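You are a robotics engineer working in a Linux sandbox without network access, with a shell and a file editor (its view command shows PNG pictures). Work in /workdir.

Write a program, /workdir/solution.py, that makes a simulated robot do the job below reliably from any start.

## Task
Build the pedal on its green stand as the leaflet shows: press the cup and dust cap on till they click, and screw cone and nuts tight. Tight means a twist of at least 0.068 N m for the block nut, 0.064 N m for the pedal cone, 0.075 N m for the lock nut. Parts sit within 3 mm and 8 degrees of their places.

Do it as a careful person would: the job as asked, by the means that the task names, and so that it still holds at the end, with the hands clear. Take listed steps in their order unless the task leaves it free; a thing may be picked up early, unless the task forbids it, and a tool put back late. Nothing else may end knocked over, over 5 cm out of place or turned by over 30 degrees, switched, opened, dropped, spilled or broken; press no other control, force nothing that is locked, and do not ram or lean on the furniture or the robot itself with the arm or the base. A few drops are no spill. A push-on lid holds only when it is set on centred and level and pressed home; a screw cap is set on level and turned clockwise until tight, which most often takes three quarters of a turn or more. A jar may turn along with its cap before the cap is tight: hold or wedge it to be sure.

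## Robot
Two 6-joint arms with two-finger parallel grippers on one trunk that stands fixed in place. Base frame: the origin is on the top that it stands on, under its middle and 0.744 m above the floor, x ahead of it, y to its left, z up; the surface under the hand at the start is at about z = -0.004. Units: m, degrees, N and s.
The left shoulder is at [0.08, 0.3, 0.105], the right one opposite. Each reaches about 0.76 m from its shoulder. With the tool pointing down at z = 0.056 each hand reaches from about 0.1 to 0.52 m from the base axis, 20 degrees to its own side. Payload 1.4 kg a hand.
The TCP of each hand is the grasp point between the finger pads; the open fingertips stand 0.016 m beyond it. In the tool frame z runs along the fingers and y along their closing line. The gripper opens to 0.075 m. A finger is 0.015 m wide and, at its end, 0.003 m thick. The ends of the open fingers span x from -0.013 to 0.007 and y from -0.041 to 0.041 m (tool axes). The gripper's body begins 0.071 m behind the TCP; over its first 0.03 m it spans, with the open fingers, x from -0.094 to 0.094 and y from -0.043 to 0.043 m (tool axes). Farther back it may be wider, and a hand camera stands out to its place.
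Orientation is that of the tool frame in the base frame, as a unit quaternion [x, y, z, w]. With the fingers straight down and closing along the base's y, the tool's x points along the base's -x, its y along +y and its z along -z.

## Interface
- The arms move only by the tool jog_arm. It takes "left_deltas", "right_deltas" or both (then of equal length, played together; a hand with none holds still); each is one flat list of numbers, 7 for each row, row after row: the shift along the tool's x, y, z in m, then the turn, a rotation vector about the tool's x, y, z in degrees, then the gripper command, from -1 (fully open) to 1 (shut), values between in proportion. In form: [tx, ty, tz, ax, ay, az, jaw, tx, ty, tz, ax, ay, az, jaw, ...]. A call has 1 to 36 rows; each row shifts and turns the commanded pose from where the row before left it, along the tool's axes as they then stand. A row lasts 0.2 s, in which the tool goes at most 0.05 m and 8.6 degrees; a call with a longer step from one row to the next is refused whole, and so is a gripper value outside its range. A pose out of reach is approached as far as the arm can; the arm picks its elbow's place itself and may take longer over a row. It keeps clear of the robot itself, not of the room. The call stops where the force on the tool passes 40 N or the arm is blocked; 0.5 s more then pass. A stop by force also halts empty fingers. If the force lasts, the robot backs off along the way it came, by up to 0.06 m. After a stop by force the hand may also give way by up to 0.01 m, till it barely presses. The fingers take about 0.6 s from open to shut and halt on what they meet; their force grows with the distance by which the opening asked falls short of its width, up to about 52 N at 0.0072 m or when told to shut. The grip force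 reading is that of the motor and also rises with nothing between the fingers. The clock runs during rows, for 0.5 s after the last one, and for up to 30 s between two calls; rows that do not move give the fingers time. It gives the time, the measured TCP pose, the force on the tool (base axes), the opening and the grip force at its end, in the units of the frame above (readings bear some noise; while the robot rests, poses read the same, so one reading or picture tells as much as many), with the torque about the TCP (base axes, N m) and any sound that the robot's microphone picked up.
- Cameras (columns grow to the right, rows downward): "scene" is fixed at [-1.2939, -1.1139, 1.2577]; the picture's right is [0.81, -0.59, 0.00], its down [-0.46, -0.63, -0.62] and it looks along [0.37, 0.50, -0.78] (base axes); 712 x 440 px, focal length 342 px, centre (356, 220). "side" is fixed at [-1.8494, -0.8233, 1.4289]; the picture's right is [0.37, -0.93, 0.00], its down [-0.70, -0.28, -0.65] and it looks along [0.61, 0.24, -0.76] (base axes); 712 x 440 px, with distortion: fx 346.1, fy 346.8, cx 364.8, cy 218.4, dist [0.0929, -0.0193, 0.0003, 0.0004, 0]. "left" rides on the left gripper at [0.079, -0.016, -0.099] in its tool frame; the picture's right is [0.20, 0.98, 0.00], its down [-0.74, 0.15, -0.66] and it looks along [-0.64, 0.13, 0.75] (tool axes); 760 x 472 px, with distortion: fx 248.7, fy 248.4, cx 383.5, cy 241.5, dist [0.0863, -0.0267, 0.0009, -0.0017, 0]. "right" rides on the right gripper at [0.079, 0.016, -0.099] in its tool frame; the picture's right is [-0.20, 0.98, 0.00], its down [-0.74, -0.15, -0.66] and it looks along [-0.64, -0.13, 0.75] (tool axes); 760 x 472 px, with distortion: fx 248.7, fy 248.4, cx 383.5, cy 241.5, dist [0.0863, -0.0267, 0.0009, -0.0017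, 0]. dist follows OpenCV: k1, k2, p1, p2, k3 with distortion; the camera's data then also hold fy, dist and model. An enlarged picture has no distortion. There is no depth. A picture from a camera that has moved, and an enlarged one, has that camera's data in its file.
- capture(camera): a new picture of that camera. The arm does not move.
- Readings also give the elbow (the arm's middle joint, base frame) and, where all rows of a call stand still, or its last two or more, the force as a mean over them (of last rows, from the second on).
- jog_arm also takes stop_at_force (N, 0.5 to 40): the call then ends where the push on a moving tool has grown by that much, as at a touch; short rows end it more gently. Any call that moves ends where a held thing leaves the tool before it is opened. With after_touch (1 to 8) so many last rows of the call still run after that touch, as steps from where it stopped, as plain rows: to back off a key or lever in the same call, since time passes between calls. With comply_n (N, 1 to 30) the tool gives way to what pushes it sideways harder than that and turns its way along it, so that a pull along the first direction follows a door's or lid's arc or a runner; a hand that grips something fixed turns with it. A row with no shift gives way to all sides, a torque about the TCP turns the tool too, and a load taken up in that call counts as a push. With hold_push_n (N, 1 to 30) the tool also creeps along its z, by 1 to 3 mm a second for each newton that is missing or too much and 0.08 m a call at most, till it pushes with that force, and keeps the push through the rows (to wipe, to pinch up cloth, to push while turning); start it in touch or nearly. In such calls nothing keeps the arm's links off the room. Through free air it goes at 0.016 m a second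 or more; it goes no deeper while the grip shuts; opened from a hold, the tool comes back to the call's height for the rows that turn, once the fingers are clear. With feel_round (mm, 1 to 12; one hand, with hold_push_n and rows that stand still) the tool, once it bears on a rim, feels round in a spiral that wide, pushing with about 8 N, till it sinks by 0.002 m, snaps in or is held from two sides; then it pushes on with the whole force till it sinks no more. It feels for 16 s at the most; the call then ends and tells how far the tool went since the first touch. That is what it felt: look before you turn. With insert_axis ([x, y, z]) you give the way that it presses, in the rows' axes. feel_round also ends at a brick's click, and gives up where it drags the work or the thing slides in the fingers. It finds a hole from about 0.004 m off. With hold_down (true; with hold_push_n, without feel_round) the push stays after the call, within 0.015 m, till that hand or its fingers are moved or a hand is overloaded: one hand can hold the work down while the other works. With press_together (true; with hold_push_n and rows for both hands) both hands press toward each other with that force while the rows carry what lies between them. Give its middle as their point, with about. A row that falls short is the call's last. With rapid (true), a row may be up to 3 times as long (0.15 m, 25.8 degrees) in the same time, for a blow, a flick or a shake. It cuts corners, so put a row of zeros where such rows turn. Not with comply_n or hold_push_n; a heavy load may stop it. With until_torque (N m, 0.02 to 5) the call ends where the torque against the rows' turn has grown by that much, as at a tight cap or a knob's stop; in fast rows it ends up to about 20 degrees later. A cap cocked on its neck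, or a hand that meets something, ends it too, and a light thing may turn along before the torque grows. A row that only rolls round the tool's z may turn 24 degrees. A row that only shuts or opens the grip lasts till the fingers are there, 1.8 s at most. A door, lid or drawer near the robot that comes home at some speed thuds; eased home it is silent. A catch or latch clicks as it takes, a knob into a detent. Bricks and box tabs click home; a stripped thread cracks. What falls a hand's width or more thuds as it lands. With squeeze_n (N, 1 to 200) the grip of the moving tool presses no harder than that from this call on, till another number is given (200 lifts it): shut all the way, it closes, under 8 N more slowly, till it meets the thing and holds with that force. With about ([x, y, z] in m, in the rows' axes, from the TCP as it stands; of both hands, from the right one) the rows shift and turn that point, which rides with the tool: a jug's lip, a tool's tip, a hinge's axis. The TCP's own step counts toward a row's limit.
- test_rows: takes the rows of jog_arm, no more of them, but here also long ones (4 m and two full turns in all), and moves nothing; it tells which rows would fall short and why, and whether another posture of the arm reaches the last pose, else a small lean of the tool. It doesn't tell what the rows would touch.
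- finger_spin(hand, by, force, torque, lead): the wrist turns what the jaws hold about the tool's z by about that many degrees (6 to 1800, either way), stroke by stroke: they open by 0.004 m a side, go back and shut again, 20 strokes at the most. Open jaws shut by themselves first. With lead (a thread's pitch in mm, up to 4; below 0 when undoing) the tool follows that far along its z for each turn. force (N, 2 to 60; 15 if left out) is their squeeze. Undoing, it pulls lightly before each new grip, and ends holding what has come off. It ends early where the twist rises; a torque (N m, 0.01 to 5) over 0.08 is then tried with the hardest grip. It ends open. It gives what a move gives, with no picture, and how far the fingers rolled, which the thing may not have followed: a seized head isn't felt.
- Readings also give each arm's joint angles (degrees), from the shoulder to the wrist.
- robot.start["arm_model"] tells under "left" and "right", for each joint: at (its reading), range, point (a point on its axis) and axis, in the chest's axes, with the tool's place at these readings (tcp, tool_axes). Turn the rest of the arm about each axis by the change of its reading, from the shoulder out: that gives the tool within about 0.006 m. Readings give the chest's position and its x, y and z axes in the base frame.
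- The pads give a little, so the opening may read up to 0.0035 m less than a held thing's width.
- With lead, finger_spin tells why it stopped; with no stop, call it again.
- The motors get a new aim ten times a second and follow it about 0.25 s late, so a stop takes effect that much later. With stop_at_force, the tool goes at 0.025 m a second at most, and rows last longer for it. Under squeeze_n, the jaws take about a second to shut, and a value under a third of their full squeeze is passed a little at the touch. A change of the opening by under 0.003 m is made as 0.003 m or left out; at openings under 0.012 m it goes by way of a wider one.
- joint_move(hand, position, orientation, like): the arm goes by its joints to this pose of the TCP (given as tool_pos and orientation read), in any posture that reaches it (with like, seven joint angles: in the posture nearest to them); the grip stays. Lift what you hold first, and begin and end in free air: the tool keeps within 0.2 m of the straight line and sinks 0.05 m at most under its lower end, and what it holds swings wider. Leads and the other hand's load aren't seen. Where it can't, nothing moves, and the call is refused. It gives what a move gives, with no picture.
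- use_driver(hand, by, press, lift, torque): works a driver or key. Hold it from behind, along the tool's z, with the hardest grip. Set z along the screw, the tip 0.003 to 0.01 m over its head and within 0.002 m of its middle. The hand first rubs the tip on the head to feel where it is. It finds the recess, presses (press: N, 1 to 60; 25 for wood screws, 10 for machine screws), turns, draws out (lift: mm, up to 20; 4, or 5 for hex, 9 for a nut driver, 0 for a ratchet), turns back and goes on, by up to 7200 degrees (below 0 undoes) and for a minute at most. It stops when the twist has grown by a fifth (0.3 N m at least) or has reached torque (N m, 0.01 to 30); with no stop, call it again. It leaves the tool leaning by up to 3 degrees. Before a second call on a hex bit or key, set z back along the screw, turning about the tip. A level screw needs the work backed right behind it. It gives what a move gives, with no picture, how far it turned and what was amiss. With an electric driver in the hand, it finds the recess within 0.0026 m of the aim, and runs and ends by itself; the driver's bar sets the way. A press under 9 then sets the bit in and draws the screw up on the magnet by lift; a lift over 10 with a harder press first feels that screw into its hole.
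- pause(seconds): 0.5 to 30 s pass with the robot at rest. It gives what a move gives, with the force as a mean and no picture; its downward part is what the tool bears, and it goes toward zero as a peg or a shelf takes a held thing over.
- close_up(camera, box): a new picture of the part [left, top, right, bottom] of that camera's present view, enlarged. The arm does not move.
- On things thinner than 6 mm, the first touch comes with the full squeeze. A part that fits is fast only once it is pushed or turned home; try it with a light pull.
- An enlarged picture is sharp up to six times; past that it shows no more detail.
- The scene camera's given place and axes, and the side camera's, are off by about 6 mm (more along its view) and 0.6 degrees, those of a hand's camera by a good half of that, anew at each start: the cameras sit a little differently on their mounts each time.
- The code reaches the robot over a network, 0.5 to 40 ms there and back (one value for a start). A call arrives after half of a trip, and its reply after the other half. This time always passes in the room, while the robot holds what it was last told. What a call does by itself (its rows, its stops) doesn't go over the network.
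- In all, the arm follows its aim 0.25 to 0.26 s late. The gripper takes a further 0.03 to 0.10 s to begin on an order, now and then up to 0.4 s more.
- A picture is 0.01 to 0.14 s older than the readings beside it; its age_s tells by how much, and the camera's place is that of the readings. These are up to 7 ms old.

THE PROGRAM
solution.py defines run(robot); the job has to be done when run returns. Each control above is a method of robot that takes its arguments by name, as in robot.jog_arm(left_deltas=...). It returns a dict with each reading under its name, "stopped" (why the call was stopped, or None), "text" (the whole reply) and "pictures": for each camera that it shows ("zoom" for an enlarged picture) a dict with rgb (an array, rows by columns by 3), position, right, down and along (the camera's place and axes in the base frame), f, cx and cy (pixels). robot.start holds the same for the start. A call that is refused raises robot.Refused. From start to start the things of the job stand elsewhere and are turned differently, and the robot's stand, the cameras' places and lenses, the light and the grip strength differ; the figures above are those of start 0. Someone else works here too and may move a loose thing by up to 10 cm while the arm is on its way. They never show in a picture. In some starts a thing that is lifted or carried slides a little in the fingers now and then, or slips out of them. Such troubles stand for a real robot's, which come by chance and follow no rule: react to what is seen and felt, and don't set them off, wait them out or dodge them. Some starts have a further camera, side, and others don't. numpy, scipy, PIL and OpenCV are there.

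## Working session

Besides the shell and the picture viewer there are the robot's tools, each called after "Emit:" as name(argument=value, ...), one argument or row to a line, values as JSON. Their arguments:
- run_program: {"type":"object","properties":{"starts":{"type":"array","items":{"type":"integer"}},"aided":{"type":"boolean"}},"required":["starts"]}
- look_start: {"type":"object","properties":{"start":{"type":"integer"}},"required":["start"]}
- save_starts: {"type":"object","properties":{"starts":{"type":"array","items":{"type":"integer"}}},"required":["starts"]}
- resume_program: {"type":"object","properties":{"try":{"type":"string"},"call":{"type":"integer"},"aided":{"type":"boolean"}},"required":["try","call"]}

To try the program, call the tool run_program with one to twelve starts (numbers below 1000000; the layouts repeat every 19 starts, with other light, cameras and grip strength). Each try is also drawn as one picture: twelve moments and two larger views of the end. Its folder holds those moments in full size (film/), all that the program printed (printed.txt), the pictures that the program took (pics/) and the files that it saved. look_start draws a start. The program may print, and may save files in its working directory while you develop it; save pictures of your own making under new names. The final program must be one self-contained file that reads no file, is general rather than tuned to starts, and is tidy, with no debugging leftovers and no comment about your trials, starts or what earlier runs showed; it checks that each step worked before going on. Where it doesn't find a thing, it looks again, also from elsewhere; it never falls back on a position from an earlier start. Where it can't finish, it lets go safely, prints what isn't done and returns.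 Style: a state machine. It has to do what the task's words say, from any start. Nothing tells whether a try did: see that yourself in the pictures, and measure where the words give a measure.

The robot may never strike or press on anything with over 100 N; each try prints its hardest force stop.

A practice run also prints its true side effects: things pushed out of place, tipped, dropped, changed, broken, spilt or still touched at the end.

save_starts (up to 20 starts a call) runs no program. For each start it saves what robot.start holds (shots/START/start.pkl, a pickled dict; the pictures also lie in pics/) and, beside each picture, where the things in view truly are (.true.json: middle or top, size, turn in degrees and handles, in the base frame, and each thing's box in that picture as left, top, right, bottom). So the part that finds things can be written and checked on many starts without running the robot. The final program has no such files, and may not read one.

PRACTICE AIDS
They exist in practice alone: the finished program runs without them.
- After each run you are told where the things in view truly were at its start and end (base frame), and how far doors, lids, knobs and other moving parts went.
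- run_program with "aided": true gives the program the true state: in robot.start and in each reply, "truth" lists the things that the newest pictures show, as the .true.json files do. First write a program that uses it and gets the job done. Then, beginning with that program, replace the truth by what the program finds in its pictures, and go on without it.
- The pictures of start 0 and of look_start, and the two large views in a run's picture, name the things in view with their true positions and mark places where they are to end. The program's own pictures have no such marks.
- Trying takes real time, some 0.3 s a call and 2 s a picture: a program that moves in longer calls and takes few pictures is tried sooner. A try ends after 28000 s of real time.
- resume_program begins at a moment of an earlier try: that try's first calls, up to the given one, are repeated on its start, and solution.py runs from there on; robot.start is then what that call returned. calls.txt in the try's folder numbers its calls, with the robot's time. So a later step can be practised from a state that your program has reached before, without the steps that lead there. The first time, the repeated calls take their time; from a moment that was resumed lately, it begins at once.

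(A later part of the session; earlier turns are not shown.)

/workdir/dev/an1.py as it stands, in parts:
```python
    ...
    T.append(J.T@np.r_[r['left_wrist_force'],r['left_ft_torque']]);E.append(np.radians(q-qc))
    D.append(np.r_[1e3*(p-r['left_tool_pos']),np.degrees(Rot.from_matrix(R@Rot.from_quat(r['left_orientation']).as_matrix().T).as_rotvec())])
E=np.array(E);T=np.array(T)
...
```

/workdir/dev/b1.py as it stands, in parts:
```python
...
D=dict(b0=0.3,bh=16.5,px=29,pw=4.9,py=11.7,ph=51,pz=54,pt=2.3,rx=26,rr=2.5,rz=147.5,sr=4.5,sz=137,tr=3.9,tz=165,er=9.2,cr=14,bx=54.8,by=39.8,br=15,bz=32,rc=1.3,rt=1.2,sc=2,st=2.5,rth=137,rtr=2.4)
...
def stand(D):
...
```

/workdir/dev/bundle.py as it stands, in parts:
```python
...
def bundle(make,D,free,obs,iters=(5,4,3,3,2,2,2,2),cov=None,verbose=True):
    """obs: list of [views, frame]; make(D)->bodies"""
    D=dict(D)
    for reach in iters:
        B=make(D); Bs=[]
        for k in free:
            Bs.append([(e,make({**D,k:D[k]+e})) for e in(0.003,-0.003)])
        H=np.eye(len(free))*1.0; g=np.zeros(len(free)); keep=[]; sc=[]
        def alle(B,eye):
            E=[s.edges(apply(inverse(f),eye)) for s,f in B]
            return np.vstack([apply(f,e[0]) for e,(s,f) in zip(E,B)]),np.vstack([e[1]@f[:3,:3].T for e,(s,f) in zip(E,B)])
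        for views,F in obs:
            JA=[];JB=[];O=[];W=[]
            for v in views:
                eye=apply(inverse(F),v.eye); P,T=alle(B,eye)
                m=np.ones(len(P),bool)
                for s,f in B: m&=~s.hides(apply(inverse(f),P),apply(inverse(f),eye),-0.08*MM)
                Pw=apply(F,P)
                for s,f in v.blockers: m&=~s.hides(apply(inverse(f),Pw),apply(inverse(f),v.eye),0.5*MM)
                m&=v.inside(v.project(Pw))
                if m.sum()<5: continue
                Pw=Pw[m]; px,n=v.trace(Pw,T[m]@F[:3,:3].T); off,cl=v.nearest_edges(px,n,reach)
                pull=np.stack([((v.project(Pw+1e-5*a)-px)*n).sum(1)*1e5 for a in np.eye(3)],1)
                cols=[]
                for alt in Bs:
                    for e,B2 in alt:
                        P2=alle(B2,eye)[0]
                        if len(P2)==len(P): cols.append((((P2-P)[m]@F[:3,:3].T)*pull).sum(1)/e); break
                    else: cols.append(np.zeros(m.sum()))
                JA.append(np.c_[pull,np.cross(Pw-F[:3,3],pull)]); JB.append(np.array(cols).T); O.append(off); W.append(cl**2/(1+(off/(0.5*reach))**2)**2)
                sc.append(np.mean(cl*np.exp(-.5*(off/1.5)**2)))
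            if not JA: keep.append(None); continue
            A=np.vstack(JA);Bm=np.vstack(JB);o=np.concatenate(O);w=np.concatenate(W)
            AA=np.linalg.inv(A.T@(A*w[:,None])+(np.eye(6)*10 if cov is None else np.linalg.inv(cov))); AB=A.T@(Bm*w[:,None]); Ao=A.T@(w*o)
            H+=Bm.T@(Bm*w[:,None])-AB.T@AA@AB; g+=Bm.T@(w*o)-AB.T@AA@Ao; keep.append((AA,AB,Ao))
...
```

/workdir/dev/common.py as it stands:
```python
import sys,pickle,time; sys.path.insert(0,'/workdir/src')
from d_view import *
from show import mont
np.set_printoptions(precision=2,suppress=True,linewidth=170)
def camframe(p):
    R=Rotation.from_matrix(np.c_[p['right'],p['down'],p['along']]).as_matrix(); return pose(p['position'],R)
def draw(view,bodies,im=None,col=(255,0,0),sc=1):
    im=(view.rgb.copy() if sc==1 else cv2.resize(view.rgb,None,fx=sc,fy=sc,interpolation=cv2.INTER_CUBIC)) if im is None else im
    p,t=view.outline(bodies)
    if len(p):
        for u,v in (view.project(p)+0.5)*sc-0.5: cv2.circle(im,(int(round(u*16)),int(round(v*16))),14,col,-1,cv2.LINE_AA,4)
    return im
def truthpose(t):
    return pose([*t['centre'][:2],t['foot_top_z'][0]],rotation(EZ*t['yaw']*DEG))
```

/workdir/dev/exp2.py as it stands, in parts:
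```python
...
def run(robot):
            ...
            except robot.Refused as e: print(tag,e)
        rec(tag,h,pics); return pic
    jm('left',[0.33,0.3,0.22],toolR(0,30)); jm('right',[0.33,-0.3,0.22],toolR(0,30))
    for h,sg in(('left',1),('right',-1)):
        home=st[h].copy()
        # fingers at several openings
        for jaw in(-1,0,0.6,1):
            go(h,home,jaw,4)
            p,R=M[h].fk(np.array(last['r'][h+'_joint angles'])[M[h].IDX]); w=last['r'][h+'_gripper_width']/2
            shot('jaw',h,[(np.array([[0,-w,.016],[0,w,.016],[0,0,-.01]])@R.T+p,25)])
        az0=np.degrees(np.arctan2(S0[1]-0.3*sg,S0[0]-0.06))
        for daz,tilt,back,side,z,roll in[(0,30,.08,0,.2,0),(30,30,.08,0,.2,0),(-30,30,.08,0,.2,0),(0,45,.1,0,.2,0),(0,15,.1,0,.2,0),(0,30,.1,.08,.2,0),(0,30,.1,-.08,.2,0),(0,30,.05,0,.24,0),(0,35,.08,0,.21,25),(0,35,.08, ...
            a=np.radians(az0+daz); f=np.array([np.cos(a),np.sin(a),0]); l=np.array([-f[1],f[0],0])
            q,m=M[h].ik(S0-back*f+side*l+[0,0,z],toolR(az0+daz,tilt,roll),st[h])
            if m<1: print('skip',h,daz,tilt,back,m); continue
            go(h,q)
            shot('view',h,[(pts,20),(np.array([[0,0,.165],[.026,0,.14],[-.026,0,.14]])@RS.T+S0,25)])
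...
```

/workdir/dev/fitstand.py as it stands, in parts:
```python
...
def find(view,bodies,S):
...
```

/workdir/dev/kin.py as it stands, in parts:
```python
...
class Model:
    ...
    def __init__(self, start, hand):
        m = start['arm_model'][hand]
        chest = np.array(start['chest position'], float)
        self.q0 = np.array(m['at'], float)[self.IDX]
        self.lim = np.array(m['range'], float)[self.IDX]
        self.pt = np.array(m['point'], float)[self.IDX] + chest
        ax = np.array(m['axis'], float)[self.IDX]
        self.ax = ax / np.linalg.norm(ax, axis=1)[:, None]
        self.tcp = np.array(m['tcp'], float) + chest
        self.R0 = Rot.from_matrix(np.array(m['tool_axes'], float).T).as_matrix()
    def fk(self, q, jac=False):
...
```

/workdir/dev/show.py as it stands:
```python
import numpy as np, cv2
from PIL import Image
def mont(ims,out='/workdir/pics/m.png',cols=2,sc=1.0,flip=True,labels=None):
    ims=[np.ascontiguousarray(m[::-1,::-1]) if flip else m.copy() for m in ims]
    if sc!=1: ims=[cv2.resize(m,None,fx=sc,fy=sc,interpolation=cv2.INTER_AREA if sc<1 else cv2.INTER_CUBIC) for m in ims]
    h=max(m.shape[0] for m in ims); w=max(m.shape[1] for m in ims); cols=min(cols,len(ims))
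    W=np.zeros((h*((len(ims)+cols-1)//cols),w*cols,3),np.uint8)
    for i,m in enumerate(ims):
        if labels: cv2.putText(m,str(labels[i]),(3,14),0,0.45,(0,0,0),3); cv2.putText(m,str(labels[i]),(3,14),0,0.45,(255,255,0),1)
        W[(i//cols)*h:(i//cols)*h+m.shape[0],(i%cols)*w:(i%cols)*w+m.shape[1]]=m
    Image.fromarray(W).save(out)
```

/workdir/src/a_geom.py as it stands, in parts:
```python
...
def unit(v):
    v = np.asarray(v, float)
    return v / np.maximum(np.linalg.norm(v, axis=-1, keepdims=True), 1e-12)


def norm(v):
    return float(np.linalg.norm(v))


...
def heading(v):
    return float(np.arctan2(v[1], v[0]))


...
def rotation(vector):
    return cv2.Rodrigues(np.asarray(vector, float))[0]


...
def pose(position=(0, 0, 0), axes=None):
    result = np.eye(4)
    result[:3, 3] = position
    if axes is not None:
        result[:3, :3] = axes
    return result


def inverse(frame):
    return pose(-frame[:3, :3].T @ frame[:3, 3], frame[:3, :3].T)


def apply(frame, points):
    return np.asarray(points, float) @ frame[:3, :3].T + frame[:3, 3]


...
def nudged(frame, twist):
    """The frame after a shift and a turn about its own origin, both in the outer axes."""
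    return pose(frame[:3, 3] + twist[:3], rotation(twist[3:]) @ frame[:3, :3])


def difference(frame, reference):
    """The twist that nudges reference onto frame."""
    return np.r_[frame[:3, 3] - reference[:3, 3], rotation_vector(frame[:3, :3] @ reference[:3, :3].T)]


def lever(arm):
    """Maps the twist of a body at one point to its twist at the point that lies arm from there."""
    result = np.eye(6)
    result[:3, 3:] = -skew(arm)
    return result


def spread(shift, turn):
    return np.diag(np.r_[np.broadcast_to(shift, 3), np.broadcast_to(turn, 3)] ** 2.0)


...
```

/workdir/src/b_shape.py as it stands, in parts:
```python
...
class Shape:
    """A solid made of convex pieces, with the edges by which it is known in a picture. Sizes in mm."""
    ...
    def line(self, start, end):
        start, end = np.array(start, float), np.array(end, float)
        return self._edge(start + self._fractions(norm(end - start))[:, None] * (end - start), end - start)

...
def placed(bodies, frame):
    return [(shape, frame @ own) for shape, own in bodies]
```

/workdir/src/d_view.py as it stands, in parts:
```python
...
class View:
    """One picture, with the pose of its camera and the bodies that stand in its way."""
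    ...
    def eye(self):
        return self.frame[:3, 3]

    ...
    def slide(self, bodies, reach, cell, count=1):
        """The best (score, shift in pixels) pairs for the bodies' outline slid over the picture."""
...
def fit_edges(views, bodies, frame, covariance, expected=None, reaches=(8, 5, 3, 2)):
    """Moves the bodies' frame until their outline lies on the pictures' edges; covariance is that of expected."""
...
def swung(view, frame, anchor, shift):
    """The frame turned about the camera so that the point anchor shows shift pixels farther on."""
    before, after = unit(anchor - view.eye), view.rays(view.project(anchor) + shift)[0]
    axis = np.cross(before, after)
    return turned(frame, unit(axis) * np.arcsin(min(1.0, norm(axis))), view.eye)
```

View /workdir/pics/m.png

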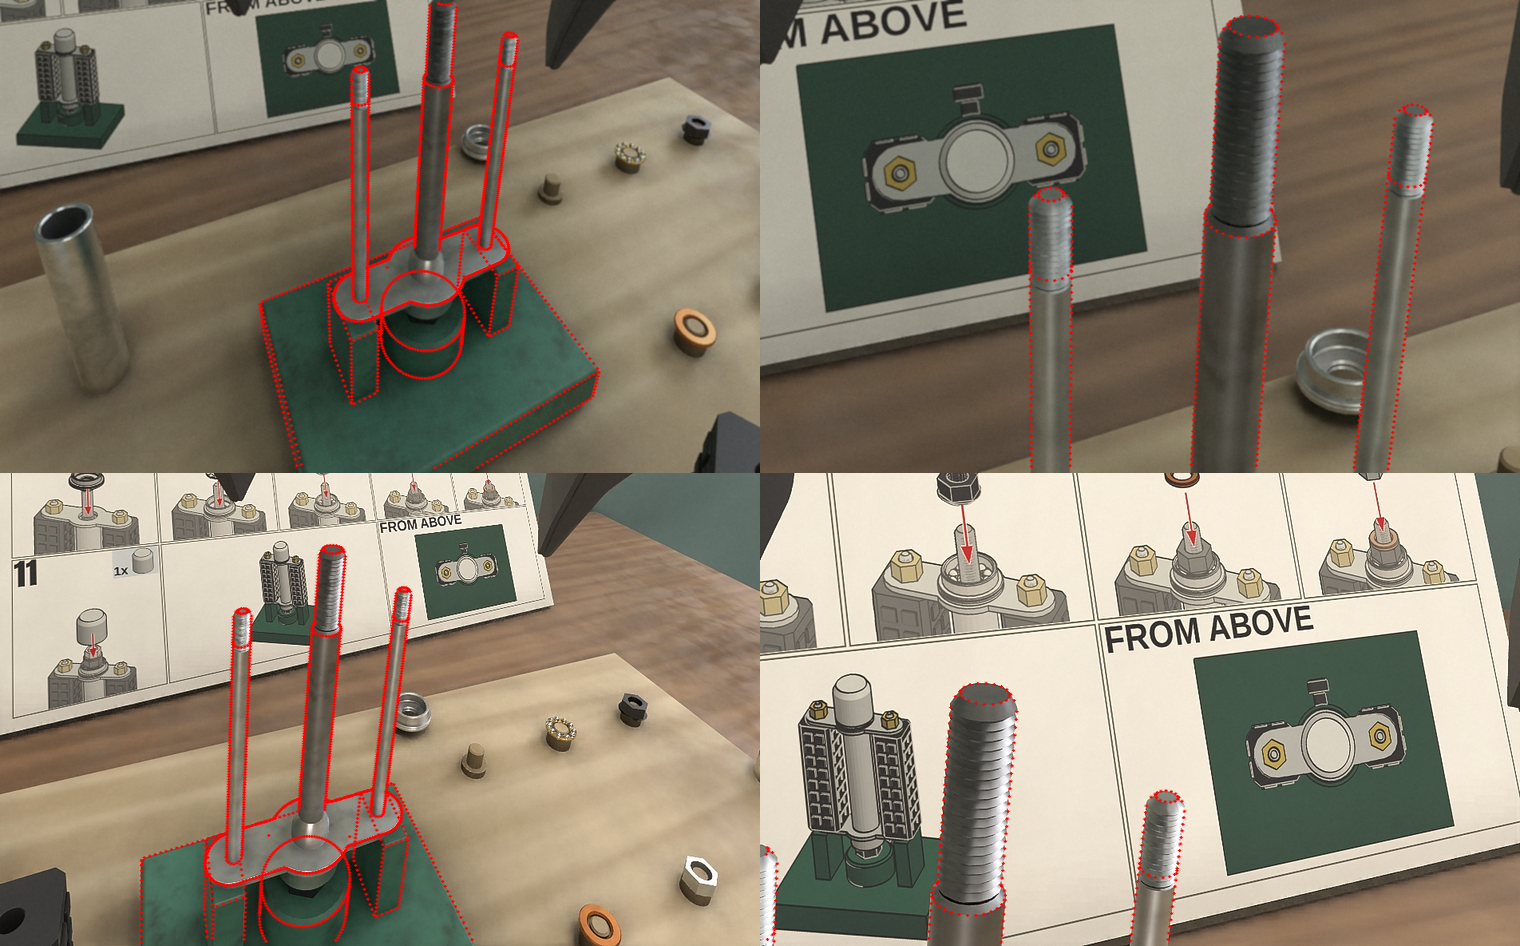

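```bash
cd /workdir/src; cat > e_kin.py <<'E'
from d_view import *


# ---------------------------------------------------------------- kinematics

class Linkage:
    """One arm's joints as the robot's model gives them. Angles in radians."""
    JOINTS = [0, 1, 3, 4, 5, 6]
    BALANCE = np.array([1, 1, 1, 0.25, 0.25, 0.25])

    def __init__(self, start, side):
        model = start["arm_model"][side]
        chest = pose(start["chest position"], Rotation.from_matrix(np.transpose(start["chest axes"])).as_matrix())
        self.rest = np.array(model["at"])[self.JOINTS] * DEG
        self.limits = np.array(model["range"])[self.JOINTS] * DEG
        self.points = apply(chest, np.array(model["point"])[self.JOINTS])
        self.axes = unit(np.array(model["axis"])[self.JOINTS]) @ chest[:3, :3].T
        self.tool = chest @ pose(model["tcp"], Rotation.from_matrix(np.transpose(model["tool_axes"])).as_matrix())

    def chain(self, angles):
        """The tool's pose, and a point and the direction of each joint's axis."""
        turn, shift = np.eye(3), np.zeros(3)
        points, axes = np.empty((6, 3)), np.empty((6, 3))
        for i in range(6):
            points[i], axes[i] = turn @ self.points[i] + shift, turn @ self.axes[i]
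            turn = turn @ rotation(self.axes[i] * (angles[i] - self.rest[i]))
            shift = points[i] - turn @ self.points[i]
        return pose(shift, turn) @ self.tool, points, axes

    def forward(self, angles):
        return self.chain(angles)[0]

    def jacobian(self, angles):
        tool, points, axes = self.chain(angles)
        return tool, np.vstack([np.cross(axes, tool[:3, 3] - points).T, axes.T])

    def solve(self, goal, seed):
        """Joint angles near seed for a tool pose, whatever the joints' limits; None if the arm is too short."""
        angles = np.array(seed, float)
        for _ in range(25):
            tool, jacobian = self.jacobian(angles)
            error, jacobian = difference(goal, tool) * self.BALANCE, jacobian * self.BALANCE[:, None]
            if norm(error) < 1e-5:
                return angles
            step = np.linalg.solve(jacobian.T @ jacobian + 1e-5 * np.eye(6), jacobian.T @ error)
            angles += step * min(1.0, 0.5 / np.abs(step).max())
        return None

    def margin(self, angles):
        if angles is None:
            return -np.pi
        return float(min((angles - self.limits[:, 0]).min(), (self.limits[:, 1] - angles).min()))

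    def read(self, reply, side):
        """The motors' angles, from the joint readings and the finer reading of the tool's pose together."""
        angles = np.array(reply[side + "_joint angles"])[self.JOINTS] * DEG
        told = pose(reply[side + "_tool_pos"], Rotation.from_quat(reply[side + "_orientation"]).as_matrix())
        tool, jacobian = self.jacobian(angles)
        weight = np.repeat([1 / (0.1 * MM), 1 / (0.06 * DEG)], 3)
        jacobian = jacobian * weight[:, None]
        return angles + np.linalg.solve(jacobian.T @ jacobian + np.eye(6) / (0.06 * DEG) ** 2,
                                        jacobian.T @ (weight * difference(told, tool)))
E
cd ../dev; sed -i 's/^from d_view import \*/from e_kin import */' common.py; cat > an2.py <<'E'
from b1 import *
D.update(b0=2.5,bh=18.6,px=28.95,pw=4.9,py=11.7,ph=52.6,pz=55.5,pt=2.5,rr=2.48,rz=148,sr=4.5,sz=138.05,tr=3.9,er=9.1,cr=14.1,bx=54.72,by=39.68,br=15.95,bz=34.1,rc=1.25,rt=1.45,sc=1.5,st=2.9,rth=137.6,rtr=2.5)
B=[(stand(D),np.eye(4))]
from fitstand import find
out={}
for s in(4,6):
    d=pickle.load(open(f'../runs/005_start{s}/log.pkl','rb')); S=truthpose([t for t in d['truth'] if t['name']=='pedal stand'][0])
    st=pickle.load(open(f'../shots/{s}/start.pkl','rb')); K={h:Linkage(st,h) for h in('left','right')}
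    out[s]=[]
    for l in d['log']:
        if l['tag'][:4] not in('view','swee'): continue
        h=l['hand']; p=l['pics'][1 if l['tag']=='view' else 0]; v=View(p,camframe(p)); f=find(v,B,S)
        f=fit_edges([v],B,f.frame,spread(.1,1),reaches=(3,2,2))
        q=K[h].read(l['r'],h)
        out[s].append(dict(tag=l['tag'],h=h,q=q,qc=l['qc'][h]*DEG,cam=v.frame,rel=inverse(v.frame)@f.frame,S=S,score=f.score,info=f.info,F=f.frame))
pickle.dump(out,open('an2.pkl','wb'))
E
python3 an2.py; cat > an3.py <<'E'
from common import *
from scipy.optimize import least_squares
out=pickle.load(open('an2.pkl','rb'))
for s in(4,6):
  st=pickle.load(open(f'../shots/{s}/start.pkl','rb'))
  for h in('left','right'):
    K=Linkage(st,h); L=[o for o in out[s] if o['h']==h]
    M=[inverse(K.forward(o['q']))@o['cam'] for o in L]; M0=nudged(M[0],np.median([difference(m,M[0]) for m in M],0))
    print(s,h,'mount',M0[:3,3]/MM,'min score %.2f'%min(o['score'] for o in L))
    for o in L: o['q']=K.solve(o['cam']@inverse(M0),o['q'])
    def dq(x):
        Mx=nudged(M0,x[:6]); 
        return np.array([K.solve(nudged(o['S'],[*x[6:9],0,0,x[9]])@inverse(o['rel'])@inverse(Mx),o['q'])-o['q'] for o in L])/DEG
    isv=np.array([o['tag']=='view' for o in L])
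    def res(x):
        d=dq(x)[isv]; return np.r_[((d-d.mean(0))/[.2,.2,.2,.4,.4,.4]).ravel(),x/([.002]*3+[.004]*3+[.0005,.0005,.002,.005])]
    x=least_squares(res,np.zeros(10),diff_step=None,x_scale=1e-3,jac=lambda x:np.array([(res(x+1e-3*e)-res(x))/1e-3 for e in np.eye(10)]).T,max_nfev=3).x
    d=dq(x); print(' x',x*1e3,'mean',d[isv].mean(0),'std',d[isv].std(0))
    if h=='left':
        for o,e in zip(L,d):
            if s==6 or o['tag']=='view': print('  ',o['tag'],(o['q']/DEG).round(1),e-d[isv].mean(0))
E
python3 an3.py | sed 's/  */ /g'
```

```text
4 left mount [ 76.85 -15.08 -100.18] min score 0.64
 x [-1.85 -0.8 1.5 -0.08 0.3 0.13 -1.22 1.02 -0.04 0.09] mean [0.11 1.21 1.15 0.76 3.37 0.19] std [0.48 0.19 0.28 0.22 0.21 0.35]
 view [ 45.7 -20.3 104.3 66.8 89.8 0.8] [-0.29 0.02 0.09 -0.03 -0.26 -0.14]
 view [ 61.5 -14. 100.4 71.5 110.4 41.5] [-0.33 -0.08 0.09 -0.13 -0.01 -0.25]
 view [ 30.5 -14. 100.2 71.7 70.1 -40.8] [ 0.52 -0.19 -0.01 -0. 0.29 0.44]
 view [ 45.7 -38.8 119.8 54.6 89.6 -0.3] [-0.17 0.15 0.45 -0.51 -0.17 -0.05]
 view [ 45.5 -11.9 96.6 80.1 89.5 -0.2] [-0.14 -0.19 -0.13 0.27 -0.04 -0. ]
 view [ 22.1 -20.3 104.3 68.9 79.1 -20.4] [ 0.81 -0.09 -0.02 -0.01 0.29 0.77]
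 view [ 69.3 -20.4 104.6 68.8 100.8 20.4] [-0.72 -0.21 0.36 -0.02 -0.22 -0.58]
 view [ 46.1 -11.9 90.2 71.5 90.5 0.5] [ 0.4 -0.26 0.12 0.12 0.19 0.17]
 view [ 51.1 -24.9 107.2 63.4 92.5 -19.9] [-0.76 -0.09 0.29 -0.14 -0.43 -0.52]
 view [ 40.6 -25.1 107.5 63.3 87.6 19.9] [ 0.52 0.21 -0.02 -0.12 0.1 0.21]
 view [ 62.9 -1.8 86.6 82.1 116.6 64. ] [-0.4 0.2 -0.38 0.02 -0. -0.17]
 view [46.3 -3.5 92.2 62.4 90.9 0.7] [ 0.34 0.32 -0.58 0.44 0.19 0.13]
 view [ 46.2 -10.1 100. 61.1 90.8 0.6] [ 0.24 0.2 -0.25 0.12 0.08 0. ]
4 right mount [ 78. 17.85 -100.03] min score 0.64
 x [-0.95 0.37 -0.87 0.46 0.89 -0.09 0.38 -0.31 -0.04 2. ] mean [ 1.7 -0.02 0.08 -0.23 3.04 -1.85] std [0.15 0.14 0.16 0.14 0.27 0.15]
6 left mount [ 76.88 -15.03 -100.19] min score 0.72
 x [ 0.79 -1.66 0.61 -0.21 0.11 0.19 2.03 -0.27 0.69 -0.61] mean [ 3.14 -2.87 2.36 -5.13 1.09 0.79] std [0.47 0.45 0.83 0.66 0.48 0.49]
 view [37.4 -7.2 95.9 62.6 89.5 -0.5] [-0.14 -0.03 -0.24 0.17 -0.06 -0.06]
 view [ 49.6 -0.5 88.4 68.6 108.9 37.6] [ 0.02 0.44 -0.24 0.3 -0.5 0.4 ]
 view [ 25.7 1. 86.5 70.2 71.3 -37.5] [-0.22 -0.84 0.98 -0.85 0.26 -0.19]
 view [ 37.1 -23.9 113.1 46.4 89.2 -0.7] [ 0.55 -0.01 -1.57 1.47 0.9 0.02]
 view [38. 2.3 83.4 79. 90.8 -0.4] [ 0.08 -0.34 0.85 -0.71 -0.4 0.19]
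 view [ 20.3 -7. 94.2 65. 82.1 -14.5] [-0.92 -0.64 0.16 0.18 -0.29 -0.91]
 view [55.2 -8.5 96.9 63.4 98.4 14.9] [ 0.99 1.01 -1.07 0.44 0.33 1.03]
 view [37.8 2.5 76.4 70.9 90.6 0.6] [ 0.02 0.06 0.23 -0.38 0.07 -0.14]
 view [ 41.5 -10.5 97.4 59.1 91.8 -20.8] [ 0.64 0.41 -1.02 0.78 0.76 0.62]
 view [ 33.7 -10.8 97.8 58.8 88.2 20.8] [-0.1 -0.11 -0.44 0.28 -0. -0.47]
 view [ 50.9 12.7 69.8 82.6 115.7 59.6] [-0.39 0. 1.1 -0.53 -0.98 0.31]
 view [37.9 12. 75.3 63.8 90.7 1. ] [-0.28 -0.04 0.95 -0.82 0.02 -0.39]
 view [37.7 4.4 86.4 60.2 90.6 0.7] [-0.25 0.1 0.31 -0.32 -0.12 -0.4 ]
 sweep0 [37.3 4.4 86.4 60.2 90.6 0.8] [-0.26 0.05 0.37 -0.35 -0.16 -0.44]
 sweep0 [36.5 4.5 86.4 60.2 90.6 0.6] [-0.27 0.03 0.36 -0.32 -0.16 -0.49]
 sweep0 [36.1 4.6 86.3 60.2 90.7 0.6] [-0.31 -0.07 0.53 -0.41 -0.2 -0.52]
 sweep0 [36.2 4.6 86.3 60.2 90.6 0.6] [-0.47 -0.07 0.53 -0.4 -0.16 -0.48]
 sweep0 [36.7 4.5 86.3 60.2 90.6 0.6] [-0.62 -0.02 0.44 -0.37 -0.16 -0.49]
 sweep0 [37.3 4.4 86.5 60.1 90.6 0.5] [-0.52 0.05 0.32 -0.32 -0.12 -0.42]
 sweep0 [38. 4.4 86.5 60.1 90.6 0.5] [-0.5 0.15 0.22 -0.25 -0.14 -0.38]
 sweep0 [37.7 4.4 86.4 60.2 90.6 0.5] [-0.28 0.11 0.31 -0.32 -0.12 -0.38]
 sweep1 [37.7 3.5 86.6 60.1 90.5 0.5] [-0.29 0.14 0.17 -0.21 -0.08 -0.4 ]
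 sweep1 [37.7 2.8 86.7 60. 90.5 0.5] [-0.3 0.13 0.15 -0.2 -0.04 -0.4 ]
 sweep1 [37.5 1.4 86.8 59.9 90.4 0.4] [-0.12 0.14 0.05 -0.12 0.08 -0.32]
 sweep1 [37.6 1.5 86.6 60. 90.4 0.5] [-0.19 0.05 0.17 -0.19 -0.02 -0.32]
 sweep1 [37.7 1.6 86.6 60. 90.5 0.5] [-0.32 0.01 0.19 -0.21 -0.1 -0.34]
 sweep1 [37.7 2.9 86.5 60.1 90.5 0.5] [-0.25 -0.15 0.4 -0.36 -0.13 -0.4 ]
 sweep1 [37.8 3.6 86.5 60.1 90.6 0.5] [-0.35 -0.05 0.42 -0.41 -0.23 -0.4 ]
 sweep1 [37.8 3.5 86.6 60. 90.6 0.5] [-0.33 0.02 0.32 -0.33 -0.19 -0.4 ]
 sweep2 [37.8 3.5 86.5 60. 90.5 0.6] [-0.33 0.02 0.35 -0.35 -0.12 -0.43]
 sweep2 [37.8 3.5 86.4 60.1 90.5 0.6] [-0.31 0.07 0.4 -0.38 -0.08 -0.47]
 sweep2 [37.7 3.5 84.6 60.1 90.4 0.6] [-0.15 -0.04 0.39 -0.38 0.12 -0.34]
 sweep2 [37.7 3.5 84.6 60.1 90.4 0.6] [-0.18 -0.04 0.37 -0.37 0.04 -0.32]
 sweep2 [37.7 3.5 85.3 60. 90.5 0.5] [-0.17 0.03 0.26 -0.27 -0. -0.3 ]
 sweep2 [37.7 3.5 86.4 59.9 90.5 0.5] [-0.23 0.05 0.28 -0.28 -0.13 -0.36]
 sweep2 [37.7 3.6 87.2 60. 90.6 0.5] [-0.3 -0.06 0.43 -0.35 -0.21 -0.42]
 sweep2 [37.7 3.6 87.1 60. 90.5 0.5] [-0.31 -0.05 0.46 -0.38 -0.19 -0.44]
 sweep3 [37.7 3.6 87.1 59.2 90.5 0.6] [-0.27 0.03 0.36 -0.31 -0.13 -0.47]
 sweep3 [37.7 3.5 87.2 57.6 90.4 0.6] [-0.18 0.04 0.3 -0.22 0.05 -0.4 ]
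 sweep3 [37.7 3.5 87.2 56.1 90.4 0.6] [-0.24 0.11 0.26 -0.31 -0.02 -0.49]
 sweep3 [37.6 3.5 87.3 56.1 90.4 0.4] [-0.19 0.1 0.2 -0.27 0.02 -0.41]
 sweep3 [37.7 3.6 87.2 56.9 90.5 0.3] [-0.21 0.01 0.33 -0.33 -0.04 -0.34]
 sweep3 [37.6 3.5 87.2 58.9 90.4 0.2] [-0.17 0.05 0.31 -0.39 -0.08 -0.33]
 sweep3 [37.6 3.5 87.3 59.8 90.3 0.2] [-0.23 0.12 0.24 -0.34 -0.21 -0.38]
 sweep3 [37.7 3.5 87.3 59.7 90.4 0.3] [-0.32 0.11 0.25 -0.28 -0.26 -0.47]
 sweep4 [37.7 3.6 87.1 59.9 89.1 0.3] [-0.24 -0.07 0.49 -0.46 -0.09 -0.44]
 sweep4 [37.7 3.6 87. 60. 87.8 0.3] [-0.19 -0.11 0.57 -0.55 -0.01 -0.37]
 sweep4 [37.7 3.5 87.2 59.9 86.3 0.3] [-0.2 0. 0.42 -0.54 -0.04 -0.4 ]
 sweep4 [37.7 3.6 87.2 59.8 86.6 0.3] [-0.18 -0.01 0.4 -0.42 -0.21 -0.37]
 sweep4 [37.7 3.5 87.2 59.6 88.1 0.3] [-0.28 0.01 0.35 -0.33 -0.24 -0.39]
 sweep4 [37.6 3.5 87.2 59.6 89.2 0.3] [-0.24 0.08 0.28 -0.26 -0.37 -0.5 ]
 sweep4 [37.7 3.6 87.2 59.6 90.7 0.3] [-0.27 0.04 0.36 -0.29 -0.37 -0.47]
 sweep4 [37.6 3.5 87.2 59.6 90.4 0.2] [-0.23 0.07 0.29 -0.3 -0.11 -0.42]
 sweep5 [37.7 3.5 87.3 59.6 90.5 -0.7] [-0.29 0.08 0.24 -0.25 -0.19 -0.47]
 sweep5 [37.6 3.5 87.2 59.6 90.4 -2.2] [-0.2 0.02 0.35 -0.33 -0.05 -0.38]
 sweep5 [37.7 3.5 87.2 59.6 90.4 -3.9] [-0.19 0. 0.37 -0.32 -0.03 -0.28]
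 sweep5 [37.7 3.5 87.2 59.6 90.5 -3.8] [-0.24 0.01 0.36 -0.32 -0.05 -0.4 ]
 sweep5 [37.7 3.5 87.2 59.6 90.5 -2.1] [-0.26 0.03 0.34 -0.32 -0.14 -0.53]
 sweep5 [37.7 3.5 87.3 59.6 90.5 -0.8] [-0.29 0.1 0.25 -0.28 -0.23 -0.53]
 sweep5 [37.7 3.5 87.2 59.7 90.4 1. ] [-0.29 0.09 0.3 -0.33 -0.23 -0.62]
 sweep5 [37.6 3.5 87.2 59.7 90.4 0.8] [-0.27 0.09 0.3 -0.35 -0.16 -0.47]
6 right mount [ 77.9 17.92 -99.98] min score 0.64
 x [ 1.84 -1.41 0.66 -0.22 -0.16 0.21 0.54 1.1 1.22 -0.19] mean [-0.47 0.05 0.92 0.48 -0.5 2.71] std [0.15 0.35 0.62 0.32 0.16 0.14]
```

```bash
cd /workdir/dev; cat > an4.py <<'E'
from common import *
from scipy.optimize import minimize
out=pickle.load(open('an2.pkl','rb'))
TIP=pose([0,0,.165])
for s in(4,6):
    L=[o for o in out[s] if o['tag'][:2]=='sw']; P=np.array([(o['F']@TIP)[:3,3] for o in L])/MM
    a=heading(L[0]['cam'][:3,2]); P=(P-P.mean(0))@rotation(EZ*a)
    for j in range(6): print(s,j,'lat',P[8*j:8*j+8,1].round(1),'fwd',P[8*j:8*j+8,0].round(1),'z',P[8*j:8*j+8,2].round(1))
# marginal likelihood of feature groups
names=['off','h1','h2','h4','sag','axis','len','baserot','mountp','mountr','noiseq','noisep','noiser']
data=[]
for s in(4,6):
  st=pickle.load(open(f'../shots/{s}/start.pkl','rb'))
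  for h in('left','right'):
    K=Linkage(st,h); L=[o for o in out[s] if o['h']==h and o['tag']=='view']
    M=[inverse(K.forward(o['q']))@o['cam'] for o in L]; M0=nudged(M[0],np.median([difference(m,M[0]) for m in M],0))
    for o in L: o['q']=K.solve(o['cam']@inverse(M0),o['q']); o['T']=o['S']@inverse(o['rel'])@inverse(M0)
    off=np.mean([K.solve(o['T'],o['q'])-o['q'] for o in L],0)
    G={n:[] for n in names+['stand']}; Y=[]; Js=[]
    for o in L:
        q=o['q']; T,pts,ax=K.chain(q+off); J=K.jacobian(q+off)[1]; Js.append(J)
        Y.append(difference(o['T'],T)+J@off)
        G['off'].append(J)
        for n,k in(('h1',1),('h2',2),('h4',4)): G[n].append(np.c_[J*np.sin(k*q),J*np.cos(k*q)])
        masses=[(1.5,(pts[1]+pts[2])/2,1),(1.0,(pts[2]+pts[3])/2,2),(0.5,pts[3],3),(1.2,apply(T,[-.04,0,-.12]),5)]
        tau=np.array([sum(ax[j]@np.cross(c-pts[j],-9.8*m*EZ) for m,c,k in masses if k>=j) for j in range(6)])
        G['sag'].append(J*tau*[1,1,1,3,3,3])
        G['axis'].append(np.hstack([lever(T[:3,3]-p)[:,3:] for p in pts[1:]]))
        G['len'].append(np.array([[*(pts[i+1]-pts[i]),0,0,0] for i in(1,2,3)]).T)
        G['baserot'].append(lever(T[:3,3]-pts[0])[:,3:])
        G['mountp'].append(np.vstack([T[:3,:3],np.zeros((3,3))])); G['mountr'].append(lever(-T[:3,:3]@M0[:3,3])[:,3:]@T[:3,:3])
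        G['stand'].append(lever(T[:3,3]-o['S'][:3,3])*[.0004,.0004,.001,0,0,.005])
    data.append(({n:np.vstack(g) for n,g in G.items() if g},np.concatenate(Y),Js))
from scipy.linalg import block_diag
def cov(d,p):
    G,Y,Js=d
    return sum((p.get(n,1)**2)*g@g.T for n,g in G.items())+block_diag(*[p['noiseq']**2*J@J.T+spread(p['noisep'],p['noiser']) for J in Js])
def nll(x):
    p=dict(zip(names,np.exp(x))); return sum(d[1]@np.linalg.solve(C,d[1])+np.linalg.slogdet(C)[1] for d in data for C in[cov(d,p)])/2
r=minimize(nll,np.log([.03,.01,.005,.001,.003,.003,.003,.003,.001,.004,.001,.0003,.001]),method='L-BFGS-B',bounds=[(-11,0)]*13)
p=dict(zip(names,np.exp(r.x))); print(r.fun,{k:round(float(v),5) for k,v in p.items()})
for d in data:
    Ci=np.linalg.inv(cov(d,p)); a=Ci@d[1]; E=np.array([np.linalg.solve(Ci[i:i+6,i:i+6],a[i:i+6]) for i in range(0,len(a),6)])
    print('LOO rms',np.sqrt((E**2).mean(0))/[MM,MM,MM,DEG,DEG,DEG])
E
python3 an4.py | sed 's/  */ /g'
```

```text
4 0 lat [ 0.6 0.6 1. -0. -1.3 -1.3 -1.5 0.4] fwd [-0. 0.1 0.2 -0.1 -0.5 -0.4 -0.3 0.1] z [-0.2 0.1 0.3 0.4 0.2 0.2 0.1 -0.1]
4 1 lat [ 0.2 -0.3 -0.5 -1.6 -1.3 -0.6 -0.3 -0.1] fwd [-0. 0.1 0.1 0.1 0.1 0.2 0. 0. ] z [ 0.2 0.4 1. 0.1 -0.1 -0.4 -0.7 -0.3]
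4 2 lat [-0. -0.2 -0.2 -0.2 -0.6 0.2 0.6 0.5] fwd [ 0.1 0.4 0.4 0.4 0.2 -0.2 -0.3 -0.1] z [-0. 0.1 0.3 0.1 -0. -0.1 -0.1 0.1]
4 3 lat [-0.2 0.2 0.4 0.7 0.4 0.1 0.2 0.6] fwd [ 0. -0. 0.1 -0.1 -0.4 -0.3 -0.3 0.1] z [-0.3 0. -0.1 -0.1 -0.5 -0.2 -0.2 -0.3]
4 4 lat [-0.1 -0.6 -0.4 1.1 0.5 0.7 1. -0. ] fwd [-0.2 0.2 0.2 0.1 0.1 -0.1 0.1 -0.1] z [-0. 0. -0. -0.2 -0.1 0.1 -0.1 -0.2]
4 5 lat [-0.1 0.2 0.4 0.3 -0.1 0.3 0. 0.3] fwd [ 0.2 -0.2 0. 0. -0.1 -0. -0. -0. ] z [ 0. 0. 0.2 0.1 0. -0. -0. -0.1]
6 0 lat [ 0.2 -0.1 -0.4 -1.6 -2.5 -1.8 -1.4 0.1] fwd [ 0.3 0.3 0.5 0.4 0.1 -0. -0.1 0.1] z [0.6 0.5 0.7 0.7 0.6 0.3 0.5 0.6]
6 1 lat [-0.2 -0.4 0.4 0.2 -0.3 0.2 -0. -0.1] fwd [-0.3 -0.6 -1.1 -0.9 -1. -0.2 -0.1 -0.2] z [-0.1 -0.5 -1.3 -1.2 -1.4 -1. -0.1 -0.2]
6 2 lat [-0.3 -0.4 0.2 0.2 0.4 0.4 0.1 -0.1] fwd [-0.2 -0.3 -0.9 -0.9 -0.6 -0.1 0.5 0.5] z [ 0. 0.5 -0.4 -0.5 -0.5 -0.2 -0. 0.2]
6 3 lat [0. 0.1 0. 0.3 0.4 0.7 0.7 0.2] fwd [ 0.3 0.5 -0.2 -0.1 0.2 -0.1 -0.2 0.1] z [ 0.2 0. 0.1 -0.2 -0.1 -0.1 0.1 0.2]
6 4 lat [0.1 0.2 0.3 1. 0.4 1.1 0.8 0.2] fwd [ 0.3 0.3 -0.2 0.3 0.4 0.4 0.6 0.2] z [ 0.1 0.1 -0. -0. 0. 0.2 0.4 0.1]
6 5 lat [ 0.1 0.2 0.2 -0.1 0. 0.2 0.1 0.2] fwd [ 0.2 0.3 0.5 0.4 0.3 0.1 -0.1 -0.1] z [-0. 0.1 0.1 0.2 0.1 0.1 0.2 0.2]
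-1765.504782856199 {'off': 0.03757, 'h1': 2e-05, 'h2': 2e-05, 'h4': 0.00105, 'sag': 0.00082, 'axis': 0.0108, 'len': 0.0213, 'baserot': 0.02423, 'mountp': 0.00273, 'mountr': 0.00513, 'noiseq': 0.00059, 'noisep': 0.00048, 'noiser': 0.0014}
LOO rms [0.58 0.36 0.44 0.1 0.09 0.13]
LOO rms [0.68 0.57 0.34 0.1 0.08 0.11]
LOO rms [0.45 0.83 1.01 0.09 0.12 0.1 ]
LOO rms [0.83 0.68 0.5 0.1 0.1 0.14]
```

```bash
cd /workdir
cd dev; python3 - <<'E'
from common import *
import os
for h in('left','right'):
  M=[]
  for s in sorted(map(int,os.listdir('../shots'))):
    d=pickle.load(open(f'../shots/{s}/start.pkl','rb'))
    T=pose(d[h+'_tool_pos'],Rotation.from_quat(d[h+'_orientation']).as_matrix())
    M.append((inverse(T)@camframe(d['pictures'][h]))[:3,3]/MM)
  print(h,np.mean(M,0),np.std(M,0),M[0])
L=[l for l in pickle.load(open('../runs/005_start6/log.pkl','rb'))['log'] if l['tag'] in('jaw','fingers')]
g=lambda m:(255*np.clip(m/130.,0,1)**.9).astype(np.uint8)
mont([g(L[1]['pics'][0]['rgb']),g(L[1]['pics'][1]['rgb']),g(L[5]['pics'][1]['rgb']),g(L[-1]['pics'][2]['rgb'])])
E
```

```text
left [  76.99  -15.   -100.08] [0.19 0.21 0.16] [ 77.06 -15.   -99.88]
right [  78.04   17.94 -100.08] [0.13 0.15 0.13] [  77.98   17.82 -100.19]
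```

View /workdir/pics/m.png

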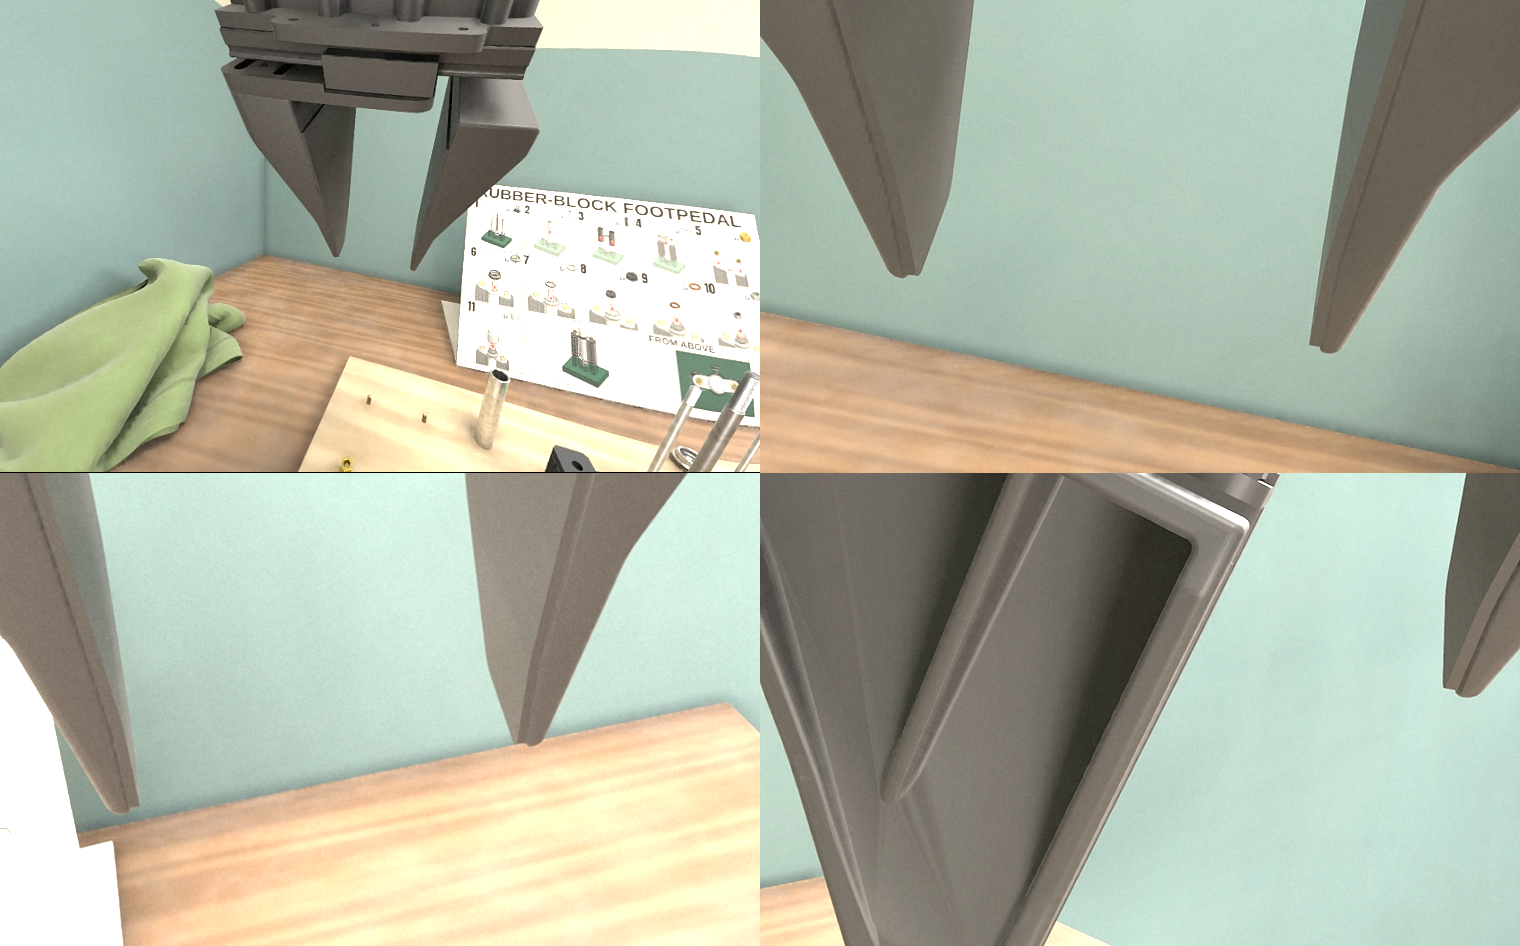

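```bash
cd /workdir/dev; python3 - <<'E'
s=open('bundle.py').read()
s=s.replace("B=make(D); Bs=[]","B0=make(D); Bs=[]").replace("eye=apply(inverse(F),v.eye); P,T=alle(B,eye)","B=B0(v) if callable(B0) else B0\n                eye=apply(inverse(F),v.eye); P,T=alle(B,eye)").replace("P2=alle(B2,eye)[0]","P2=alle(B2(v) if callable(B2) else B2,eye)[0]")
open('bundle.py','w').write(s)
E
cat > b2.py <<'E'
from common import *
from bundle import bundle
D=dict(xa=2,xb=-5,zt=16,xc=16,xd=-24,t0=3.5,zk=-9,t1=9,t2=20,y1=0,y0=0)
ZU=-25
def finger(D,sg):
    s=Shape(1); near=lambda z:D['xa']+(D['xc']-D['xa'])*(D['zt']-z)/(D['zt']-ZU)
    A=(D['xa'],sg*D['y0'],D['zt']);B=(D['xb'],sg*D['y0'],D['zt']);C=(D['xc'],sg*D['y1'],ZU);E=(D['xd'],sg*D['y1'],ZU)
    O0=(near(D['zt']-1),sg*D['t0'],D['zt']-1);O1=(near(D['zk']),sg*D['t1'],D['zk']);O2=(D['xc'],sg*D['t2'],ZU)
    s.line(B,E).line(O0,O1).line(O1,O2); s.step=.3; s.line(A,B).line(A,(D['xa'],sg*2.5,D['zt']))
    return s
def mk(D):
    f={sg:finger(D,sg) for sg in(-1,1)}
    return lambda v:[(f[sg],pose([0,sg*v.w/2,0])) for sg in(-1,1)]
obs=[]
for s in(4,6):
    L=[l for l in pickle.load(open(f'../runs/005_start{s}/log.pkl','rb'))['log'] if l['tag']=='jaw']
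    for h in('left','right'):
        vs=[]
        for l in [l for l in L if l['hand']==h][:3]:
            T=pose(l['r'][h+'_tool_pos'],Rotation.from_quat(l['r'][h+'_orientation']).as_matrix())
            if not vs: M=inverse(T)@camframe(l['pics'][1]); M[:3,3]=[.079,-.016 if h=='left' else .016,-.099]
            v=View(l['pics'][1],M); v.w=l['r'][h+'_gripper_width']; vs.append(v)
        v=vs[1]; sc,sh=v.slide(mk(D)(v),50,3)[0]; F=swung(v,np.eye(4),np.zeros(3),sh); F[:3,:3]=np.eye(3)
        obs.append([vs,F])
free=[k for k in D if k not in('zt','xa','y0')]
cov=spread(.01,.0001)
D=bundle(mk,D,free,obs,(25,20,20,15,15,10,10,8,6,5,4,3),cov)
D=bundle(mk,D,free+['y0'],obs,cov=spread(.01,.001))
for vs,F in obs: print(difference(inverse(F)@vs[0].frame,vs[0].frame)/[MM,MM,MM,DEG,DEG,DEG])
mont([draw(obs[i][0][j],placed(mk(D)(obs[i][0][j]),obs[i][1])) for i in(0,3) for j in(0,2)],sc=.8)
E
python3 b2.py
```

```text
score 0.626 xb=-8.91 xc=3.41 xd=-44.47 t0=3.08 zk=7.29 t1=4.33 t2=41.49 y1=0.20
score 0.638 xb=-8.71 xc=4.82 xd=-45.24 t0=3.17 zk=7.15 t1=4.29 t2=40.34 y1=0.20 y0=0.02
[-4.23  0.31  5.49  0.06  0.02  0.36]
[-4.22  0.15 -2.39 -0.09  0.09 -0.1 ]
[-5.76  0.4   5.13  0.38 -0.03  0.08]
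[-0.99 -3.23  2.63  0.22 -0.01 -0.25]
```

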